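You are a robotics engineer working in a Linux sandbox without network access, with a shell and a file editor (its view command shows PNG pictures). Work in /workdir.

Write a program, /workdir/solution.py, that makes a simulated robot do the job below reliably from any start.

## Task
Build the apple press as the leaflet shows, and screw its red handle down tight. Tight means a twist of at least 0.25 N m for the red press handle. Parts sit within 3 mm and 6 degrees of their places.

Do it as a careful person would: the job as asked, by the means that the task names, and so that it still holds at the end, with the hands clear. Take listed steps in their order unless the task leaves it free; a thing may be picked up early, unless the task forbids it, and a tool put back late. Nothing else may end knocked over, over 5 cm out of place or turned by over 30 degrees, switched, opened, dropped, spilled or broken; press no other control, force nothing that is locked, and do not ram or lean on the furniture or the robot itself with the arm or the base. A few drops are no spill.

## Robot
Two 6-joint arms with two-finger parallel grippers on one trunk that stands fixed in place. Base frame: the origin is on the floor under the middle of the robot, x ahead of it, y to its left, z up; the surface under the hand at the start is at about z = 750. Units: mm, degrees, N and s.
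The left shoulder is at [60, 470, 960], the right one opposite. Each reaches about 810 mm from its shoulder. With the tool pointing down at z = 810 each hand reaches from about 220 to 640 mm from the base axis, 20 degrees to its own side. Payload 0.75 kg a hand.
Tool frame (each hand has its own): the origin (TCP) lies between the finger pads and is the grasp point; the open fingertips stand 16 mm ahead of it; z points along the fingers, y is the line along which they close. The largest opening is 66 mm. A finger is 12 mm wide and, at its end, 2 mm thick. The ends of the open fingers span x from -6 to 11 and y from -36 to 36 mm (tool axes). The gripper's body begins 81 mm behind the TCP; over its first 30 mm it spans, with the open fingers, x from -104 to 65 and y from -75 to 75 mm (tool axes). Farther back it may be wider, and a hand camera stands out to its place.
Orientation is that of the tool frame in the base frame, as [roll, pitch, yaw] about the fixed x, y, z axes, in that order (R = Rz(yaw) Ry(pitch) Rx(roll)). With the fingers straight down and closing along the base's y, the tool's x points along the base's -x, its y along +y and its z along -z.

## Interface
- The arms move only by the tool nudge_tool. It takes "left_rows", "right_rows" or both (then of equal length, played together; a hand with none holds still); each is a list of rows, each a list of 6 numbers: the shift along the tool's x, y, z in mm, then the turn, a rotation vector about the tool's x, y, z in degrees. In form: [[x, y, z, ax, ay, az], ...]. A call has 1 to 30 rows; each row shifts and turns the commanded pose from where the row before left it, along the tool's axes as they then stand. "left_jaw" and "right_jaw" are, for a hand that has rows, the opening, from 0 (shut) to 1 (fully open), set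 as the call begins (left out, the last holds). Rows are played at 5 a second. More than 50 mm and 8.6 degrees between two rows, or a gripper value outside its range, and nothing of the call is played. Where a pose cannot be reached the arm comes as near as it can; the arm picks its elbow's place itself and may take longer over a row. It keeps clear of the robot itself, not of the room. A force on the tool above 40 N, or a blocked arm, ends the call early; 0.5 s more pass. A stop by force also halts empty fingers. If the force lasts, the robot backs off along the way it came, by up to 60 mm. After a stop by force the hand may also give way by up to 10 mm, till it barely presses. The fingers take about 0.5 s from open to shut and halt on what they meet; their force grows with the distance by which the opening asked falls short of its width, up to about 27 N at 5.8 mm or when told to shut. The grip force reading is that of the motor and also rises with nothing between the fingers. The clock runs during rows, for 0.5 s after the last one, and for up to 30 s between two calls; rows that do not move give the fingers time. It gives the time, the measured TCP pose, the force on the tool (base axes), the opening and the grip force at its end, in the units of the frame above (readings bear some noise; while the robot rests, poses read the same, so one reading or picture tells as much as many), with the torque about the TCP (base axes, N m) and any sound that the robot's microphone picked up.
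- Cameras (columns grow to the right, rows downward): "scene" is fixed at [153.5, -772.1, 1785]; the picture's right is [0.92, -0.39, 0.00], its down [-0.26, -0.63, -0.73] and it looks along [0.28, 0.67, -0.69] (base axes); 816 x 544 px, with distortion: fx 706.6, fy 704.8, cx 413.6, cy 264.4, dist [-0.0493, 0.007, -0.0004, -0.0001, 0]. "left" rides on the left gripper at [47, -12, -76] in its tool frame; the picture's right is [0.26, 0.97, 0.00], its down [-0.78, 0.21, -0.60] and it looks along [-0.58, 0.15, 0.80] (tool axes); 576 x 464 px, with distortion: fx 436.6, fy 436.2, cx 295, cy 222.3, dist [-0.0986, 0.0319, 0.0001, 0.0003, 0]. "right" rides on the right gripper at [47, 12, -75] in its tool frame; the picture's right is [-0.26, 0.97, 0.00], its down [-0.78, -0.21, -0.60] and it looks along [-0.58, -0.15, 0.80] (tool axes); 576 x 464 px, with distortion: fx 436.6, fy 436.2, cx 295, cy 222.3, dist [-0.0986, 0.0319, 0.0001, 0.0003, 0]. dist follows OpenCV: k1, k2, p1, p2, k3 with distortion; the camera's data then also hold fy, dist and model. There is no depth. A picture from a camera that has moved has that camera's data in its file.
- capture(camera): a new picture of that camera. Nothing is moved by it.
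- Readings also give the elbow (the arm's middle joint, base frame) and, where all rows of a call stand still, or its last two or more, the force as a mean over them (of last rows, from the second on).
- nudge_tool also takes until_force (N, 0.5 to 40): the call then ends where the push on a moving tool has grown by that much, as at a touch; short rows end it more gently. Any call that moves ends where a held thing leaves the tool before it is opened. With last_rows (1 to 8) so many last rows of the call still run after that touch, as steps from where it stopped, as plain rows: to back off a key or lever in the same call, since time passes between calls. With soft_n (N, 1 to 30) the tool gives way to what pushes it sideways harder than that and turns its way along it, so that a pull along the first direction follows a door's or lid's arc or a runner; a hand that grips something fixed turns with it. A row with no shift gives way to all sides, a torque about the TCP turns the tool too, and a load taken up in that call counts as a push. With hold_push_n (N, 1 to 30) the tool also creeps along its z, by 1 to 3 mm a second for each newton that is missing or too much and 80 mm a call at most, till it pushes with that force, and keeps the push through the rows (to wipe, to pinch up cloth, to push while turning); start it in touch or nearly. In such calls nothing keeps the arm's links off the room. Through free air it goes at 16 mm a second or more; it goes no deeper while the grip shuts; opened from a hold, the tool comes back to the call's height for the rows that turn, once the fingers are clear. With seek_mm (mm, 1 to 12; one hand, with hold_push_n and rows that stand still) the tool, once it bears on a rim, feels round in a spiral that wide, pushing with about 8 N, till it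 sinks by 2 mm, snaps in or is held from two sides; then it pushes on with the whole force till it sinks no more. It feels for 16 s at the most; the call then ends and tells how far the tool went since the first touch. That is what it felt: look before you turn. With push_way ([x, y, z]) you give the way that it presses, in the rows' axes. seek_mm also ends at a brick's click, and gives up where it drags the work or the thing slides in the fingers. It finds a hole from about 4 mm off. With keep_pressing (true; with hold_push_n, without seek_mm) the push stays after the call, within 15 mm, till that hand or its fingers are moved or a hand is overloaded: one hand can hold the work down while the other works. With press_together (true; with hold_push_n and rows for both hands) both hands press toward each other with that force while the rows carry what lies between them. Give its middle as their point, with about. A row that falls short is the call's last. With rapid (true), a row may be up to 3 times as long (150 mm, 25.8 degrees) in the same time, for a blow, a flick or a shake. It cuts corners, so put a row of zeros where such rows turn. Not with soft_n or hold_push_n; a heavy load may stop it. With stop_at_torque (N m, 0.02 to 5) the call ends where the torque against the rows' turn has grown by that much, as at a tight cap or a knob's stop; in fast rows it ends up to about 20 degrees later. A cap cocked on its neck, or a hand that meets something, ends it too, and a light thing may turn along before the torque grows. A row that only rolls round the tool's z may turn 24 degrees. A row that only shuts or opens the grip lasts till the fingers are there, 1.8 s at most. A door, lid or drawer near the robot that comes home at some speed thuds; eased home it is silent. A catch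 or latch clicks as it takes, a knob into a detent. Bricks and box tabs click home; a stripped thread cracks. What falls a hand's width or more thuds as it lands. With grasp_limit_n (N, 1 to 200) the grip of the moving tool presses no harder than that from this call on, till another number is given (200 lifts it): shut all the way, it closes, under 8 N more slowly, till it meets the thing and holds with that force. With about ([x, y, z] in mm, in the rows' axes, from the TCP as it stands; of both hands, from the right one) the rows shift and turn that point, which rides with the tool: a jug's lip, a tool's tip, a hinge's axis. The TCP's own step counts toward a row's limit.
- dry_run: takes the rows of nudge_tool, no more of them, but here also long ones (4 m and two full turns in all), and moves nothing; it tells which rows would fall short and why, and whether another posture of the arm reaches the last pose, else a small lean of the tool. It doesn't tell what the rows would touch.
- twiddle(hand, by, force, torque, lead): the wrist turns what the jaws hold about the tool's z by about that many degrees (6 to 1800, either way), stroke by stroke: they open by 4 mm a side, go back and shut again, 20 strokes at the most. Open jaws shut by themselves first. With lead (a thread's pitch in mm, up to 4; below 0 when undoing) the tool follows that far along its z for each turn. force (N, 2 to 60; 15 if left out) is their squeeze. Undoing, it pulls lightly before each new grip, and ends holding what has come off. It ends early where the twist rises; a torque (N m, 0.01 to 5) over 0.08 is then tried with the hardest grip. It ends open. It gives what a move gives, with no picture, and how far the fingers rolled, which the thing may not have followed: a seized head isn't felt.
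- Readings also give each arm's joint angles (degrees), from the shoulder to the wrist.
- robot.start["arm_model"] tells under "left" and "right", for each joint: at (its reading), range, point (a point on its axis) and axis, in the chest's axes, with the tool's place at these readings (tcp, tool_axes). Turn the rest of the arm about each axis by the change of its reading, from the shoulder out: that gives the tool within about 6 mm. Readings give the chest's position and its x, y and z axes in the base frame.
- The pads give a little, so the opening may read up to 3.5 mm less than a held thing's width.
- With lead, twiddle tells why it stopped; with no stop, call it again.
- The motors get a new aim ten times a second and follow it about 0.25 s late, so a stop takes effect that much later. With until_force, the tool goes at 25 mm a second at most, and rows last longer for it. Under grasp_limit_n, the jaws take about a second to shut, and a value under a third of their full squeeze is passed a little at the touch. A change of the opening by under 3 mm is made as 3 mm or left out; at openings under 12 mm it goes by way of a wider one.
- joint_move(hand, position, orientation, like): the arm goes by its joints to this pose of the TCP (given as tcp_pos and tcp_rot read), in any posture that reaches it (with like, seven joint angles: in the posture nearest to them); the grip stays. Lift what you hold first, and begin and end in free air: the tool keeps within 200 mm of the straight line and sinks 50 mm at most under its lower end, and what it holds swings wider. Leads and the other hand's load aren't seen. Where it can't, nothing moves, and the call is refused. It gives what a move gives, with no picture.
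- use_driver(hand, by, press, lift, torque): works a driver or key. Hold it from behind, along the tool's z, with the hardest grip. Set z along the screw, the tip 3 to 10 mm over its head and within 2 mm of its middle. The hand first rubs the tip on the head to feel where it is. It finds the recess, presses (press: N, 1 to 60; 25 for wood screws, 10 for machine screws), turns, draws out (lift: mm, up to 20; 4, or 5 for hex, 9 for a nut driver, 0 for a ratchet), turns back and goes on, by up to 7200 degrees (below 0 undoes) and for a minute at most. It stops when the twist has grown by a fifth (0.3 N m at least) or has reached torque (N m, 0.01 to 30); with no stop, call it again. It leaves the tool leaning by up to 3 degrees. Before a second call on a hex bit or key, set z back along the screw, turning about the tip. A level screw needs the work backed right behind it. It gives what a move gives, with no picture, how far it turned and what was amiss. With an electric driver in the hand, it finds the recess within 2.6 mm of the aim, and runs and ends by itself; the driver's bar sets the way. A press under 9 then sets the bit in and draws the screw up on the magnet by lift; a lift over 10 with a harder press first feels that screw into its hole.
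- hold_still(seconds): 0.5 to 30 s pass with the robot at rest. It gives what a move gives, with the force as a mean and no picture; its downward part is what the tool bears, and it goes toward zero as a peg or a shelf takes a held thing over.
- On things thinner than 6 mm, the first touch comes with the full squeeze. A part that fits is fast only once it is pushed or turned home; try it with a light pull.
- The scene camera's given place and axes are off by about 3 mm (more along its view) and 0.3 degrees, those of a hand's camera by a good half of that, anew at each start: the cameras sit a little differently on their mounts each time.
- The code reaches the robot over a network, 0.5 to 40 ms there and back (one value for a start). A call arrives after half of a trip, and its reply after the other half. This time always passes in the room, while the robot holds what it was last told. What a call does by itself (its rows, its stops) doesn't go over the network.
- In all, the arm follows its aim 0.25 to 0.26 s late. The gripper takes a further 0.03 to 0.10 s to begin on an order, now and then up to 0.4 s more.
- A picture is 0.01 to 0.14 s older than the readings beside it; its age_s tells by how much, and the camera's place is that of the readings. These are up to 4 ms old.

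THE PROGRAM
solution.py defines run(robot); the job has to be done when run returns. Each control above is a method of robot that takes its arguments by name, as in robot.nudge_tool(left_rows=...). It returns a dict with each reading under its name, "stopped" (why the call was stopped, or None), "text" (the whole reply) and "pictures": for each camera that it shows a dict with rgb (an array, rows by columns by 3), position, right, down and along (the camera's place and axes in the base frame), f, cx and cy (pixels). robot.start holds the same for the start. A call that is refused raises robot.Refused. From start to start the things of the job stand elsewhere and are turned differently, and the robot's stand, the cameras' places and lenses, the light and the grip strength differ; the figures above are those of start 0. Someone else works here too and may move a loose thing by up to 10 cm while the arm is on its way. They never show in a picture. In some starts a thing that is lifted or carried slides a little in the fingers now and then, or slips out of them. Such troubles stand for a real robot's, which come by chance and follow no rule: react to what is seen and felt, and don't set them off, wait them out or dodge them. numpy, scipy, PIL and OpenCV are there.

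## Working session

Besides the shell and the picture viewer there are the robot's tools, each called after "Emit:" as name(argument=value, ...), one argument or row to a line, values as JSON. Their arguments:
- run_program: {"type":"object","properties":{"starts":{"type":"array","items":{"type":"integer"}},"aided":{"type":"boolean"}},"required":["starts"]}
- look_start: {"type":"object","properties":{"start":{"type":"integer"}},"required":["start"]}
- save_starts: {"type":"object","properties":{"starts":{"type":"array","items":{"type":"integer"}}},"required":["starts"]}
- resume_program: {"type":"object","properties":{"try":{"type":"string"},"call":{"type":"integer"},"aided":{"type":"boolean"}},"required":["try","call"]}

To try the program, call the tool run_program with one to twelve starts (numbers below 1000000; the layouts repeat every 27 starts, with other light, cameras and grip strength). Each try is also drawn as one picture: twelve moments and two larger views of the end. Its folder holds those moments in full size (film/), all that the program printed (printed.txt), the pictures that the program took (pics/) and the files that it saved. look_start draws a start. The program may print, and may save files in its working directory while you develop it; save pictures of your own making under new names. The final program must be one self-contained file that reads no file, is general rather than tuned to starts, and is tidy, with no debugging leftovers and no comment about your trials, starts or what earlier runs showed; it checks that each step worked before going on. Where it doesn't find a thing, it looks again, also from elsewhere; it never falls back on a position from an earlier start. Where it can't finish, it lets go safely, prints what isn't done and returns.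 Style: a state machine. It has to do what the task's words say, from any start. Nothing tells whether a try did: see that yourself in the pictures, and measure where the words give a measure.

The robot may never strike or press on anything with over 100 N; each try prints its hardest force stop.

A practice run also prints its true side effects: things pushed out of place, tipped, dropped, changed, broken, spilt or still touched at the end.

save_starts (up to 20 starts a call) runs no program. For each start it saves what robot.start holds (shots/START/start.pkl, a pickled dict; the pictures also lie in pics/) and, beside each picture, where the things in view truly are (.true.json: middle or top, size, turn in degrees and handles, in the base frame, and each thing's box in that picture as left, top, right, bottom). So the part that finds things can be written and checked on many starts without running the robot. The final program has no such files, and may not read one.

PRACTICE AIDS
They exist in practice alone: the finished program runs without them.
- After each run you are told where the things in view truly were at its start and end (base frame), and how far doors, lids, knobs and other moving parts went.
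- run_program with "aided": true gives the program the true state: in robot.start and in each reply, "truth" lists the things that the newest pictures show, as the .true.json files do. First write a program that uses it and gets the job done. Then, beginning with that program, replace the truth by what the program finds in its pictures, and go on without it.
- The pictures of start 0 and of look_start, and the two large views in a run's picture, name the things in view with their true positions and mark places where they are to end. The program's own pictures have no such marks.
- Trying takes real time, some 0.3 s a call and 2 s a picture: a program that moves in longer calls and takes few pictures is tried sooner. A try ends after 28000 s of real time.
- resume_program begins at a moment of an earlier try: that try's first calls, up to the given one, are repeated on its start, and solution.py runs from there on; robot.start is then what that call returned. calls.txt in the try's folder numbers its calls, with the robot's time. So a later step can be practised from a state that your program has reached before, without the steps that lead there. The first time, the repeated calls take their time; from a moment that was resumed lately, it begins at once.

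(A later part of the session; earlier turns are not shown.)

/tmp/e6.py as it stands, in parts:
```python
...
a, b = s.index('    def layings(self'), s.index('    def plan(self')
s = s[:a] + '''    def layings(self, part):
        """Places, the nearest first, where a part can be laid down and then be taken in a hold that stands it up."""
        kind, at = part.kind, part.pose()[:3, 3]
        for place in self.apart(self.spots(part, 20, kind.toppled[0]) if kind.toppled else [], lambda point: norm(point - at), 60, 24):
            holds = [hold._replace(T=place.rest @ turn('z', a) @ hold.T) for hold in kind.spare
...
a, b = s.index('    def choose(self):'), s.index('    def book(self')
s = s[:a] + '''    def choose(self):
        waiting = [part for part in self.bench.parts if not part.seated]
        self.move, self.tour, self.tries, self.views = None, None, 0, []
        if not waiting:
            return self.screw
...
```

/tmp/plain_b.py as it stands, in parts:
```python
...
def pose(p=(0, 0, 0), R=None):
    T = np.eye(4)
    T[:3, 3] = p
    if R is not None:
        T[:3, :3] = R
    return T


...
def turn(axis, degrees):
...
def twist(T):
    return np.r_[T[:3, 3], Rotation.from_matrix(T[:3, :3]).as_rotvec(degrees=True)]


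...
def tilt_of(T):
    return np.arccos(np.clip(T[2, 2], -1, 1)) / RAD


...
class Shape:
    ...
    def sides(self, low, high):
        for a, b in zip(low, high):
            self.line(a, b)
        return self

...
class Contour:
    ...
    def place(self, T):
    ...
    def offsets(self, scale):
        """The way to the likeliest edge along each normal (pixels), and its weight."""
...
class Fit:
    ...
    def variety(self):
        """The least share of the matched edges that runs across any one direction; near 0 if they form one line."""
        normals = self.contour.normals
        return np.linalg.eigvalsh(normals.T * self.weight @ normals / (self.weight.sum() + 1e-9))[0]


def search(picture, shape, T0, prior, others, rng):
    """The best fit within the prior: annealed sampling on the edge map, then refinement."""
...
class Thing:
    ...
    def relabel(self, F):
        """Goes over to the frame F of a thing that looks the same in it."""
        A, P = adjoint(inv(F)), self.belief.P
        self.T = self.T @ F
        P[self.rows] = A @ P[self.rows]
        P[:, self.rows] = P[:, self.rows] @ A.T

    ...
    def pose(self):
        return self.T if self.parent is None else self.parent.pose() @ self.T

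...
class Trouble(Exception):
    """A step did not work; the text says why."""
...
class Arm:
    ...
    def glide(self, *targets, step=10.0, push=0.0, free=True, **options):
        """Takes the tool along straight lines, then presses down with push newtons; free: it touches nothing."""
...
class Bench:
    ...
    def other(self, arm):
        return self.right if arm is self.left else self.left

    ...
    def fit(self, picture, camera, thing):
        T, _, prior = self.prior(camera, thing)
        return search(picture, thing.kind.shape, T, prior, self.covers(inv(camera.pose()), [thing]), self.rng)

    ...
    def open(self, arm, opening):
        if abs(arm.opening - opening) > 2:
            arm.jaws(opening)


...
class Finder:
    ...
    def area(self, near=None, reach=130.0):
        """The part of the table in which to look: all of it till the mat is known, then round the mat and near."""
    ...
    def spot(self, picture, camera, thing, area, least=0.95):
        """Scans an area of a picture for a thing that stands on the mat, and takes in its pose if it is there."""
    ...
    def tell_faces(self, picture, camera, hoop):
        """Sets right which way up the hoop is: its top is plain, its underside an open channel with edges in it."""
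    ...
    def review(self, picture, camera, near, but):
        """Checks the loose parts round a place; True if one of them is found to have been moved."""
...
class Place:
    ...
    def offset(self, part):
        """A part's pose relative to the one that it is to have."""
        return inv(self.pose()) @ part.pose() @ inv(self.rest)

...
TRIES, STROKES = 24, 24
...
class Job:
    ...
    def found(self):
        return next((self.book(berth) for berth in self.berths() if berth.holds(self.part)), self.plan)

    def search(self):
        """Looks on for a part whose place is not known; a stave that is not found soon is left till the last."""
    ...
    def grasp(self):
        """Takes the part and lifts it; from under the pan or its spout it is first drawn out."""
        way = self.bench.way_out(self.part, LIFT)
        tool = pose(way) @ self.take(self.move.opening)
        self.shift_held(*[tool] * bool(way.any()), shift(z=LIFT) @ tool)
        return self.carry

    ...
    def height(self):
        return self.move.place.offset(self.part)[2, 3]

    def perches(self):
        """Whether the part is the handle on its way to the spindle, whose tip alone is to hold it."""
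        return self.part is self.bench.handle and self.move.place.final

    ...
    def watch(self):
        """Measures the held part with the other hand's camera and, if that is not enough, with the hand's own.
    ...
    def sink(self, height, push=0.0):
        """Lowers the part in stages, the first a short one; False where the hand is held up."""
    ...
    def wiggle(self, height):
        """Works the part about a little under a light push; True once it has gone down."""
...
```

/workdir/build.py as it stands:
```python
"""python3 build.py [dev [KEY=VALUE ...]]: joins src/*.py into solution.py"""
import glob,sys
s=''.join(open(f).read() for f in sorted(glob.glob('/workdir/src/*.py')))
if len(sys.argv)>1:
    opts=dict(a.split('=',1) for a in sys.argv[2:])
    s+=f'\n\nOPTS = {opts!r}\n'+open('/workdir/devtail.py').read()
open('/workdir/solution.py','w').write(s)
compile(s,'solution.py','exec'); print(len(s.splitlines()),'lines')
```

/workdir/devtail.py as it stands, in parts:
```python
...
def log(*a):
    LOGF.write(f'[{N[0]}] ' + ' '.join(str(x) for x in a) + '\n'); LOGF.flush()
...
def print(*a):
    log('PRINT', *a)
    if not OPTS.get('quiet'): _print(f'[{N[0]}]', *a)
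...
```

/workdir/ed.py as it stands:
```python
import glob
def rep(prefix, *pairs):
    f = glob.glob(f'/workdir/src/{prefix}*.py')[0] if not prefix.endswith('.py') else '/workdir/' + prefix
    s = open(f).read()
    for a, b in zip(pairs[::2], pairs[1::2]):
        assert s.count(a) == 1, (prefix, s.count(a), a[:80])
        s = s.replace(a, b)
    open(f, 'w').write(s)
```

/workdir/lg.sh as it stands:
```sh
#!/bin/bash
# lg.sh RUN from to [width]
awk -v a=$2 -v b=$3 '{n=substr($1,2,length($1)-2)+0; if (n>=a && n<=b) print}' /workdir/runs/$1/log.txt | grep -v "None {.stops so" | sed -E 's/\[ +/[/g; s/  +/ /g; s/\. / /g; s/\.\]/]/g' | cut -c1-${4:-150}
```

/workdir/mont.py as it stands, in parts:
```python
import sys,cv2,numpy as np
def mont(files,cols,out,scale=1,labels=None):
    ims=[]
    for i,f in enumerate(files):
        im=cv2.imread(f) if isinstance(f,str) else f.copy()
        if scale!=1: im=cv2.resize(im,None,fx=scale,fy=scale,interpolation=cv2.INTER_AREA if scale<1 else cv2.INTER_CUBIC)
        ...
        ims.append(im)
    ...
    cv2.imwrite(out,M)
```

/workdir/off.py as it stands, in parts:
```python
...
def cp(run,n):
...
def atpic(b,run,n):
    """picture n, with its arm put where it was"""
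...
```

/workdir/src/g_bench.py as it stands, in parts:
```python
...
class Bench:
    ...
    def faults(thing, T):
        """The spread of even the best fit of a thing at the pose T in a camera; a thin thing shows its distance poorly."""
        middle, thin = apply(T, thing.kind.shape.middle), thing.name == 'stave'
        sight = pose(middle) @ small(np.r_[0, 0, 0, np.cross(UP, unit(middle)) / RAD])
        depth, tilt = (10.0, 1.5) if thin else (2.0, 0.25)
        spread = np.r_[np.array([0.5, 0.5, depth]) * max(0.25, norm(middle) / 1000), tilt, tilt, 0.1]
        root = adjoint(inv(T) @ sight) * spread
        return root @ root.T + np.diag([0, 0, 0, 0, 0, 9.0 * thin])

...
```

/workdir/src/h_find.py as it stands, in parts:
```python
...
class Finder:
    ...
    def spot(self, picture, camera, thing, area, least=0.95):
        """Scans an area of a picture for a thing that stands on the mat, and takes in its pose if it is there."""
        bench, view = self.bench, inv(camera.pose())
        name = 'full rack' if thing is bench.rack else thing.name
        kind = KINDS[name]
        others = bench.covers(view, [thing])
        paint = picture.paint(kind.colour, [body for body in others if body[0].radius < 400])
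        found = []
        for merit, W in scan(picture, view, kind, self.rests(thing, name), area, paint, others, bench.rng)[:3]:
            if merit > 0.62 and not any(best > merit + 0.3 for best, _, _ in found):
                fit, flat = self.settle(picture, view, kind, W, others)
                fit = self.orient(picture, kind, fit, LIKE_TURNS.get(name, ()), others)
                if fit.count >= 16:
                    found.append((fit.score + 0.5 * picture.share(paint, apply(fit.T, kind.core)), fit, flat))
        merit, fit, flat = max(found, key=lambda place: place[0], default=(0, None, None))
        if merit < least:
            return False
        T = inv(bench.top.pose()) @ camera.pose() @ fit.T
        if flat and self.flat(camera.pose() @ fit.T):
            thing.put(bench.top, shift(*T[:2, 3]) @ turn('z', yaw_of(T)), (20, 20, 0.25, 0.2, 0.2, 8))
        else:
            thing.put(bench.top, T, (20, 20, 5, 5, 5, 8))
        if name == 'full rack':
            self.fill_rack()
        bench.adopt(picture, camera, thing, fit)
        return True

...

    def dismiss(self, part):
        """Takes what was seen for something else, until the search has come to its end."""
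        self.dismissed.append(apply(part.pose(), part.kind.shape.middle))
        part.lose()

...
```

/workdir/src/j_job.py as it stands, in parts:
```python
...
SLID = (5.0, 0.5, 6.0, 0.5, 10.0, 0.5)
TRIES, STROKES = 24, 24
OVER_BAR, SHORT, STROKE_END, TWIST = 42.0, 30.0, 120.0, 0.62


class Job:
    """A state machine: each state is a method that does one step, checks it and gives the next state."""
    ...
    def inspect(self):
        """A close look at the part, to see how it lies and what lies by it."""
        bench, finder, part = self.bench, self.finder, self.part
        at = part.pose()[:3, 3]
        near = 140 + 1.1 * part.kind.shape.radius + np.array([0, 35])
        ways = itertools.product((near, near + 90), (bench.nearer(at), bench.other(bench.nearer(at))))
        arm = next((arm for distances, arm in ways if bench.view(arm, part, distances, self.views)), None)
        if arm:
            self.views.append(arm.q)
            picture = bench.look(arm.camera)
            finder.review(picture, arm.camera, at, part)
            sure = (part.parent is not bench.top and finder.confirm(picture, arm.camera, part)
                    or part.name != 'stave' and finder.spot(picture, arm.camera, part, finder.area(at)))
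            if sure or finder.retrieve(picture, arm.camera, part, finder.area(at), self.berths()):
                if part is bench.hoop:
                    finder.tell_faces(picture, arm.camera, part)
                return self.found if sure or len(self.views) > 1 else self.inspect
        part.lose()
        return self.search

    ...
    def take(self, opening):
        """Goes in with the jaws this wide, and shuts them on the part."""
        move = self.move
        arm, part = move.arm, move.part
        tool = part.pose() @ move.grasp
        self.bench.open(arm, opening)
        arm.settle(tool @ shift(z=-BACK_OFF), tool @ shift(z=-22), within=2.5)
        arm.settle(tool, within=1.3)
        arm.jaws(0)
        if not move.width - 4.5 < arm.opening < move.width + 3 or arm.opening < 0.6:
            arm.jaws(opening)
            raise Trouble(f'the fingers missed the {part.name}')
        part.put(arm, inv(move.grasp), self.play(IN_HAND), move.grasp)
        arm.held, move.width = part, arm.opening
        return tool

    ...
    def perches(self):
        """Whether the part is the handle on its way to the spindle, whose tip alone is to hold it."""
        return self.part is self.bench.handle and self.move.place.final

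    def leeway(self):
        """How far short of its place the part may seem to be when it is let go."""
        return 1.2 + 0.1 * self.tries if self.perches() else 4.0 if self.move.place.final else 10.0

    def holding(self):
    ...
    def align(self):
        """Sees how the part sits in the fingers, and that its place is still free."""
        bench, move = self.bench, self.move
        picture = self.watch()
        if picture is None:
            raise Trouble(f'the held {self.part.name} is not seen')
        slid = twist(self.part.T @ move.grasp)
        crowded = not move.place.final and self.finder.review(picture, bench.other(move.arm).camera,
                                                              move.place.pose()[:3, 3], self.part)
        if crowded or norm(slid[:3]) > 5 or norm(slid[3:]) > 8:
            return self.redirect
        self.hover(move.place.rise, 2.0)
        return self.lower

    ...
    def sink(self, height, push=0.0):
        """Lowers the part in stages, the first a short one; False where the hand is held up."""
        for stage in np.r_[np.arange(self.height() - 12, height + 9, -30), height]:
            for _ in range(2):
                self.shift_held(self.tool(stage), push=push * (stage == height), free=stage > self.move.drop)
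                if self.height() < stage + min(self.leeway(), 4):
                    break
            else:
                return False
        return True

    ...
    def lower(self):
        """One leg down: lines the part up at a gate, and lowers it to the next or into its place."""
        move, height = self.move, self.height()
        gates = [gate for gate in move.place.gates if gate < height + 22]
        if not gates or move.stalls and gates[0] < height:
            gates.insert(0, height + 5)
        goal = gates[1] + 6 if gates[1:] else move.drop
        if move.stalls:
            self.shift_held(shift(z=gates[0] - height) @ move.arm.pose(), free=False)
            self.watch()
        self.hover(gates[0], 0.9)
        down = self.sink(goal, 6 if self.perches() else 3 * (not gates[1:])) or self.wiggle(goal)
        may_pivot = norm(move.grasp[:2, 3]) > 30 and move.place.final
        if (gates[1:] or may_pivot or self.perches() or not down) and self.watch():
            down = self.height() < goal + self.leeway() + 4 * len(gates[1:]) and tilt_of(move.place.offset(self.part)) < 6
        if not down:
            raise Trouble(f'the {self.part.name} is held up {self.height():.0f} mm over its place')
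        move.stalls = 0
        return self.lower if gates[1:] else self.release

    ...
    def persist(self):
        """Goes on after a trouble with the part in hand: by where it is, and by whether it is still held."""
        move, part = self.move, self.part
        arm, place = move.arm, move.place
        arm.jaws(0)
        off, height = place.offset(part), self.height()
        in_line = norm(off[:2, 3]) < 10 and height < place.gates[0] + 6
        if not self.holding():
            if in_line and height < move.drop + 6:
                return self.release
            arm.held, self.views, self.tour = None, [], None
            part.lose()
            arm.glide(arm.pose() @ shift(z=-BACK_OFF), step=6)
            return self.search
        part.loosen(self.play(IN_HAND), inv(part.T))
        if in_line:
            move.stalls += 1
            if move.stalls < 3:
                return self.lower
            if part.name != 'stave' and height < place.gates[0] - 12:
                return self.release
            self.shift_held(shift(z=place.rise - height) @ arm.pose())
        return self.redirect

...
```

```bash
cd /workdir; ./lg.sh 033_start132 733 747 130 | grep -v 'see . \(stand\|rack\|pan\|floor\).*OK' | grep -v '=='; for d in runs/03[03]_*; do awk '/== align/{p=1} /== release/{p=0} p' $d/log.txt | grep ' l \(washer\|stave\)' | grep -v nothing | cut -c1-120 | head -2; done | head -14; python3 show.py 033_start137 53 56 66 83 cols=4 scale=0.75 && cp v/a.png v/b.png && python3 show.py 033_start134 173 cols=1 scale=0.75 && python3 -c "
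from mont import mont
mont(['v/b.png','v/a.png'],1,'v/a.png')"
```

```text
[734] see r handle n58 s0.89 u3 d242 OK off [0.7 1 1.6 0.4 -0.3 0.2] sd [1.9 0.9 1.7 1.7 2.8 1.1]
[736] see l handle n79 s0.91 u6 d107 OK off [0.2 -0.7 0.6 -1 -0.1 0 ] sd [0.7 0.4 0.6 0.6 0.4 0.4]
[737] glide l miss [-1.1 0.9 -1.9] [0.1 0.2 -0.2] F [1 -1 0] w28.3
[738] glide l miss [1 -0.7 0.7] [0.2 0.3 -0.2] F [0 0 -1] w28.3
[739] glide l miss [0.2 0.6 0.3] [-0.1 0.2 -0.1] push6 F [2 -1 0] w28.3
[741] see r handle n60 s0.92 u1 d249 OK off [0 0.1 0.1 0 -0.3 0 ] sd [0.5 0.4 0.4 0.3 0.3 0.3]
[743] see l rack n85 s0.61 u3 d435 BAD off [0.1 -0.6 0.7 0 -0.1 0 ] sd [0.6 0.7 0.7 0.2 0.2 0.2]
[743] see l handle n80 s0.89 u4 d107 OK off [0 -0 0.3 -0.3 0.2 -0.2] sd [0.3 0.2 0.5 0.3 0.3 0.2]
[743] height 0.7
[744] glide l miss [1.2 -1.1 4.4] [-0.3 -0.4 0.1] push2 F [2 -1 0] w28.3
[745] jaws l 45.8 -> 46.2
[746] glide l miss [0.2 -0.7 1.3] [-0.1 -0 -0.1] F [-6 4 -3] w46.2
[309]   see l stave n107 s0.87 u6 d309 OK off [ 2.4  0.7 -0.8 -0.5 -3.5 -0.6] sd [2.9 4.  2.2 2.6 1.7 3.3]
[363]   see l stave n103 s0.86 u1 d386 OK off [ 0.3  0.7  1.1  0.8 -0.7  1.4] sd [3.  4.1 3.1 2.7 1.7 3.3]
[435]   see l stave n106 s0.81 u2 d311 OK off [ 1.5 -0.8  0.2 -0.2 -1.1  3.6] sd [3.  4.  2.2 2.6 1.7 3.3]
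[435]   see l washer n33 s0.74 u3 d332 OK off [-0.3  0.2 -0.5 -0.1  0.2  0.1] sd [0.6 0.4 0.6 0.3 0.3 2.3]
[378]   see l stave n103 s0.80 u6 d317 OK off [-1.2  1.3  2.1 -0.2 -0.9  5.6] sd [2.6 4.1 2.6 2.7 1.6 3.3]
[507]   see l stave n98 s0.89 u2 d304 OK off [ 2.  -0.4  0.4 -0.7 -1.7 -3.2] sd [3.1 4.  2.  2.6 1.7 3.4]
[363]   see l stave n98 s0.92 u4 d316 OK off [ 0.2 -1.4 -0.8  0.   0.   5.5] sd [2.9 4.  2.3 2.6 1.6 3.3]
[421]   see l stave n107 s0.88 u6 d378 OK off [ 2.5  0.7 -2.4 -0.  -1.7 -5.9] sd [3.4 4.  2.4 2.6 1.6 3.4]
[289]   see l stave n54 s0.90 u5 d158 OK off [ 1.7  2.3  0.3  1.7 -0.8  2.5] sd [2.3 1.5 1.9 1.2 1.6 3.3]
[484]   see l stave n112 s0.84 u11 d317 OK off [-2.2  0.4 -2.  -3.   2.   2.2] sd [2.7 4.1 2.6 2.7 1.6 3.3]
[157]   see l stave n62 s0.92 u1 d165 OK off [-1.1 -0.4  0.8 -0.1  0.1  2. ] sd [2.  1.6 2.1 1.4 1.5 3.2]
[454]   see l stave n102 s0.86 u0 d386 OK off [ 0.4 -0.6 -1.3  0.1  0.3  0.6] sd [2.9 4.1 3.1 2.7 1.7 3.3]
[496]   see l stave n108 s0.82 u11 d304 OK off [-1.8 -1.1  1.6 -1.4 -1.8 -9.3] sd [2.9 4.1 2.1 2.6 1.6 3.4]
[652]   see l washer n81 s0.71 u11 d103 OK off [ 0.9 -1.9  0.3  0.1  0.9 -0.2] sd [0.5 0.8 0.6 0.5 0.5 1.1]
```

View /workdir/v/a.png

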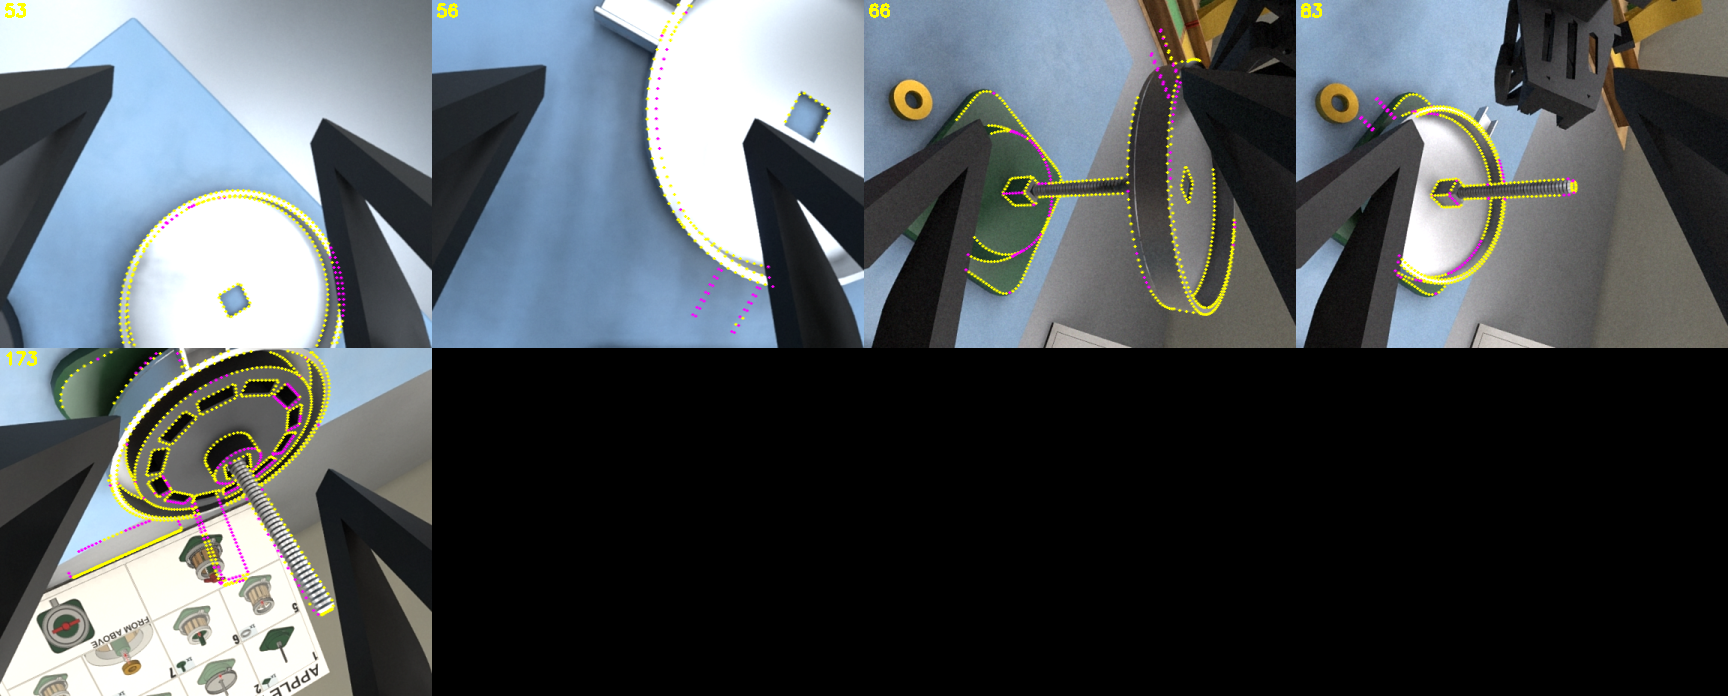

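```bash
cd /workdir && cp -r src /tmp/src_1645 && PYTHONPATH=/workdir python3 - <<'EOF'
from ed import rep
rep('g_',
'''        """The spread of even the best fit of a thing at the pose T in a camera; a thin thing shows its distance poorly."""
''',
'''        """The spread of even the best fit of a thing at the pose T in a camera; small things show distance poorly."""
''',
'''        depth, tilt = (10.0, 1.5) if thin else (2.0, 0.25)
''',
'''        depth, tilt = {'stave': (10.0, 1.5), 'washer': (12.0, 0.5), 'handle': (6.0, 0.4)}.get(thing.name, (2.0, 0.25))
''')
rep('h_',
'''                if fit.count >= 16:
                    found.append(''',
'''                if fit.count >= 16 and (not kind.holds or fit.variety() > 0.08):
                    found.append(''',
'''    def dismiss(self, part):
''',
'''    def shows_spout(self, picture, camera, pan):
        """Whether the pan's spout is seen where it is believed to be; the rest looks alike from four sides."""
        contour = self.bench.contour(picture, camera.pose(), pan)
        weights = contour.offsets(2.0)[1][contour.points[:, 0] > 82] if len(contour) else []
        return len(weights) > 7 and np.mean(weights) > 0.5

    def dismiss(self, part):
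''')
rep('j_',
'''TRIES, STROKES = 24, 24
''',
'''TRIES, STROKES = 24, 24
PUSHES = {'washer': 0.0, 'handle': 6.0}
# Heights over their places under which a stave is safely in its slot, and the handle on its thread.
CAUGHT = {'stave': 9.0, 'handle': 1.1}
''',
'''                    finder.tell_faces(picture, arm.camera, part)
''',
'''                    finder.tell_faces(picture, arm.camera, part)
                if part is bench.pan and len(self.views) < 5 and not finder.shows_spout(picture, arm.camera, part):
                    return self.inspect
''',
'''        """Whether the part is the handle on its way to the spindle, whose tip alone is to hold it."""
        return self.part is self.bench.handle and self.move.place.final

    def leeway(self):
        """How far short of its place the part may seem to be when it is let go."""
        return 1.2 + 0.1 * self.tries if self.perches() else 4.0 if self.move.place.final else 10.0
''',
'''        """Whether the part is the washer or the handle, on its way onto the spindle's tip."""
        return self.part in (self.bench.washer, self.bench.handle) and self.move.place.final

    def reached(self, height, leeway=4.0):
        """Whether the part is down at a height; where it is to be let go, also whether its place has caught it."""
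        last = self.move.place.final and height <= self.move.drop
        return self.height() < min(height + leeway, CAUGHT.get(self.part.name, np.inf) + 0.15 * self.tries if last else np.inf)
''',
'''        if picture is None:
            raise Trouble(f'the held {self.part.name} is not seen')
        slid = twist(self.part.T @ move.grasp)
        crowded = not move.place.final and self.finder.review(picture, bench.other(move.arm).camera,
                                                              move.place.pose()[:3, 3], self.part)
''',
'''        if picture is None and (move.place.final or len(self.views) < 2):
            raise Trouble(f'the held {self.part.name} is not seen')
        slid = twist(self.part.T @ move.grasp)
        crowded = picture and not move.place.final and self.finder.review(picture, bench.other(move.arm).camera,
                                                                          move.place.pose()[:3, 3], self.part)
''',
'''                if self.height() < stage + min(self.leeway(), 4):
''',
'''                if self.reached(stage):
''',
'''        down = self.sink(goal, 6 if self.perches() else 3 * (not gates[1:])) or self.wiggle(goal)
        may_pivot = norm(move.grasp[:2, 3]) > 30 and move.place.final
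        if (gates[1:] or may_pivot or self.perches() or not down) and self.watch():
            down = self.height() < goal + self.leeway() + 4 * len(gates[1:]) and tilt_of(move.place.offset(self.part)) < 6
        if not down:
''',
'''        down = self.sink(goal, 0 if gates[1:] else PUSHES.get(self.part.name, 3)) or self.wiggle(goal)
        may_pivot = norm(move.grasp[:2, 3]) > 30 and move.place.final
        if (gates[1:] or may_pivot or self.perches() or not down) and self.watch():
            leeway = 4 + 4 * len(gates[1:]) if move.place.final else 10
            down = self.reached(goal, leeway) and tilt_of(move.place.offset(self.part)) < 6
        elif self.perches():
            raise Trouble(f'the {self.part.name} is not seen on the spindle')
        if not down:
''',
'''        move = self.move
        arm = move.arm
        arm.glide(arm.pose(), push=2 * self.perches(), free=False)
''',
'''        """Lets go and draws back. The hand first eases off, unless that could lift the part off the spindle's tip."""
        move, arm = self.move, self.move.arm
        if not self.perches():
            arm.glide(arm.pose(), free=False)
''',
'''            if part.name != 'stave' and height < place.gates[0] - 12:
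''',
'''            if part.name != 'stave' and not self.perches() and height < place.gates[0] - 12:
''')
rep('j_',
'''        last = self.move.place.final and height <= self.move.drop
        return self.height() < min(height + leeway, CAUGHT.get(self.part.name, np.inf) + 0.15 * self.tries if last else np.inf)
''',
'''        limit = height + leeway
        if self.move.place.final and height <= self.move.drop:
            limit = min(limit, CAUGHT.get(self.part.name, limit) + 0.15 * self.tries)
        return self.height() < limit
''')
EOF
python3 build.py; cat > t49.py <<'EOF'
exec(open('/workdir/off.py').read())
import io,re
LOGF=io.StringIO()
for d in sorted(glob.glob('/workdir/runs/03[03]_*')):
    run=os.path.basename(d); L=open(d+'/log.txt').read().splitlines()
    n0=int(sorted(glob.glob(d+'/cp_*'))[0][-8:-4]); out=[]
    ns=[int(l[1:l.index(']')]) for l in L if re.search('found [lr] pan',l) and n0<int(l[1:l.index(']')])<n0+14][:2]
    for n in ns:
        job,b=cp(run,n0)
        try: p,cam=atpic(b,run,n)
        except Exception as e: out.append('err'); continue
        ok=job.finder.spot(p,cam,b.pan,job.finder.area(b.pan.pose()[:3,3] if b.pan.T is not None else None))
        if not ok: out.append(f'{n} notfound'); continue
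        s=f'{n}:'
        for k in range(4):
            c=b.contour(p,cam.pose(),b.pan); w=c.offsets(2.0)[1][c.points[:,0]>82]
            s+=f' {len(w)}/{w.mean() if len(w) else 0:.2f}'+'*'*int(job.finder.shows_spout(p,cam,b.pan)); b.pan.relabel(turn('z',90))
        out.append(s)
    print(run[-3:],' | '.join(out))
EOF
timeout 400 python3 t49.py
```

```text
2591 lines
103 44: 24/0.97* 24/0.33 8/0.04 24/0.03
104 51: 24/0.82* 2/0.05 22/0.03 24/0.03
105 47: 24/0.87* 24/0.03 24/0.27 24/0.03
106 45: 24/0.94* 24/0.06 14/0.10 24/0.04
107 50: 24/0.86* 24/0.05 0/0.00 24/0.05
108 45: 18/0.98* 24/0.03 6/0.30 24/0.04
109 47: 24/0.98* 24/0.13 15/0.04 24/0.06
110 47: 24/0.96* 4/0.07 24/0.02 10/0.14
111 54: 24/0.98* 4/0.37 24/0.05 2/0.04
112 45: 24/0.86* 17/0.12 24/0.04 16/0.02
113 43: 24/0.87* 24/0.02 24/0.10 13/0.03
114 46: 24/0.96* 4/0.13 24/0.08 15/0.09
127 46: 14/0.92* 24/0.17 24/0.03 24/0.06
128 43: 24/0.86* 24/0.09 13/0.03 24/0.03
129 44: 24/0.97* 0/0.00 24/0.03 24/0.04
130 49: 24/0.97* 20/0.26 24/0.04 21/0.03
131 45: 24/0.98* 16/0.06 24/0.05 24/0.07
132 50: 17/0.98* 22/0.03 24/0.04 24/0.05
133 46: 24/0.98* 22/0.06 24/0.06 4/0.07
134 50: 24/0.97* 16/0.25 24/0.02 10/0.11
135 39: 24/0.99* 16/0.03 24/0.04 2/0.80
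136 43: 24/0.80* 24/0.05 24/0.06 24/0.04
137 46: 17/0.90* 24/0.03 0/0.00 24/0.19 | 53: 0/0.00 1/0.00 24/0.07 0/0.00
138 44: 24/0.77* 19/0.03 24/0.06 24/0.03
```

```bash
cd /workdir && cat mk.sh && awk 'length>124' solution.py | head && cp solution.py bak/final_b.py && (time ./mk.sh "3 stop=3" "5 skip=14") 2>&1 | tail -60
```

```text
#!/bin/bash
# mk.sh "ARGS1" "ARGS2" ... : mock runs, two at a time, short output
printf '%s\n' "$@" | OMP_NUM_THREADS=1 OPENBLAS_NUM_THREADS=1 xargs -P2 -I{} sh -c 'timeout 270 python3 -u /workdir/mock.py {} 2>&1 | grep -v "^ *[\^~]*$" | awk "!s[\$0]++" | cut -c1-120 | head -24'
mock 3 {'stop': '3'}
seated 3 troubles 0 real 87 cpu 87
mock 5 {'skip': '14'}
[334] The press is built and its handle is tight.
seated 18 troubles 0 real 116 cpu 116

real	1m57.487s
user	3m16.842s
sys	0m5.847s
```

```bash
cd /workdir && diff -r /tmp/src_1645 src | head -300
```

```text
diff -r /tmp/src_1645/g_bench.py src/g_bench.py
80c80
<         """The spread of even the best fit of a thing at the pose T in a camera; a thin thing shows its distance poorly."""
---
>         """The spread of even the best fit of a thing at the pose T in a camera; small things show distance poorly."""
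83c83
<         depth, tilt = (10.0, 1.5) if thin else (2.0, 0.25)
---
>         depth, tilt = {'stave': (10.0, 1.5), 'washer': (12.0, 0.5), 'handle': (6.0, 0.4)}.get(thing.name, (2.0, 0.25))
diff -r /tmp/src_1645/h_find.py src/h_find.py
57c57
<                 if fit.count >= 16:
---
>                 if fit.count >= 16 and (not kind.holds or fit.variety() > 0.08):
156a157,162
> 
>     def shows_spout(self, picture, camera, pan):
>         """Whether the pan's spout is seen where it is believed to be; the rest looks alike from four sides."""
>         contour = self.bench.contour(picture, camera.pose(), pan)
>         weights = contour.offsets(2.0)[1][contour.points[:, 0] > 82] if len(contour) else []
>         return len(weights) > 7 and np.mean(weights) > 0.5
diff -r /tmp/src_1645/j_job.py src/j_job.py
7a8,10
> PUSHES = {'washer': 0.0, 'handle': 6.0}
> # Heights over their places under which a stave is safely in its slot, and the handle on its thread.
> CAUGHT = {'stave': 9.0, 'handle': 1.1}
95a99,100
>                 if part is bench.pan and len(self.views) < 5 and not finder.shows_spout(picture, arm.camera, part):
>                     return self.inspect
196,197c201,202
<         """Whether the part is the handle on its way to the spindle, whose tip alone is to hold it."""
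<         return self.part is self.bench.handle and self.move.place.final
---
>         """Whether the part is the washer or the handle, on its way onto the spindle's tip."""
>         return self.part in (self.bench.washer, self.bench.handle) and self.move.place.final
199,201c204,209
<     def leeway(self):
<         """How far short of its place the part may seem to be when it is let go."""
<         return 1.2 + 0.1 * self.tries if self.perches() else 4.0 if self.move.place.final else 10.0
---
>     def reached(self, height, leeway=4.0):
>         """Whether the part is down at a height; where it is to be let go, also whether its place has caught it."""
>         limit = height + leeway
>         if self.move.place.final and height <= self.move.drop:
>             limit = min(limit, CAUGHT.get(self.part.name, limit) + 0.15 * self.tries)
>         return self.height() < limit
259c267
<         if picture is None:
---
>         if picture is None and (move.place.final or len(self.views) < 2):
262,263c270,271
<         crowded = not move.place.final and self.finder.review(picture, bench.other(move.arm).camera,
<                                                               move.place.pose()[:3, 3], self.part)
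---
>         crowded = picture and not move.place.final and self.finder.review(picture, bench.other(move.arm).camera,
>                                                                           move.place.pose()[:3, 3], self.part)
287c295
<                 if self.height() < stage + min(self.leeway(), 4):
---
>                 if self.reached(stage):
314c322
<         down = self.sink(goal, 6 if self.perches() else 3 * (not gates[1:])) or self.wiggle(goal)
---
>         down = self.sink(goal, 0 if gates[1:] else PUSHES.get(self.part.name, 3)) or self.wiggle(goal)
317c325,328
<             down = self.height() < goal + self.leeway() + 4 * len(gates[1:]) and tilt_of(move.place.offset(self.part)) < 6
---
>             leeway = 4 + 4 * len(gates[1:]) if move.place.final else 10
>             down = self.reached(goal, leeway) and tilt_of(move.place.offset(self.part)) < 6
>         elif self.perches():
>             raise Trouble(f'the {self.part.name} is not seen on the spindle')
324,326c335,338
<         move = self.move
<         arm = move.arm
<         arm.glide(arm.pose(), push=2 * self.perches(), free=False)
---
>         """Lets go and draws back. The hand first eases off, unless that could lift the part off the spindle's tip."""
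>         move, arm = self.move, self.move.arm
>         if not self.perches():
>             arm.glide(arm.pose(), free=False)
487c499
<             if part.name != 'stave' and height < place.gates[0] - 12:
---
>             if part.name != 'stave' and not self.perches() and height < place.gates[0] - 12:
```

```bash
cd /workdir && python3 build.py dev troubles=30 quiet=1 calls=1400 && wc -l solution.py
```

```text
2761 lines
2761 solution.py
```

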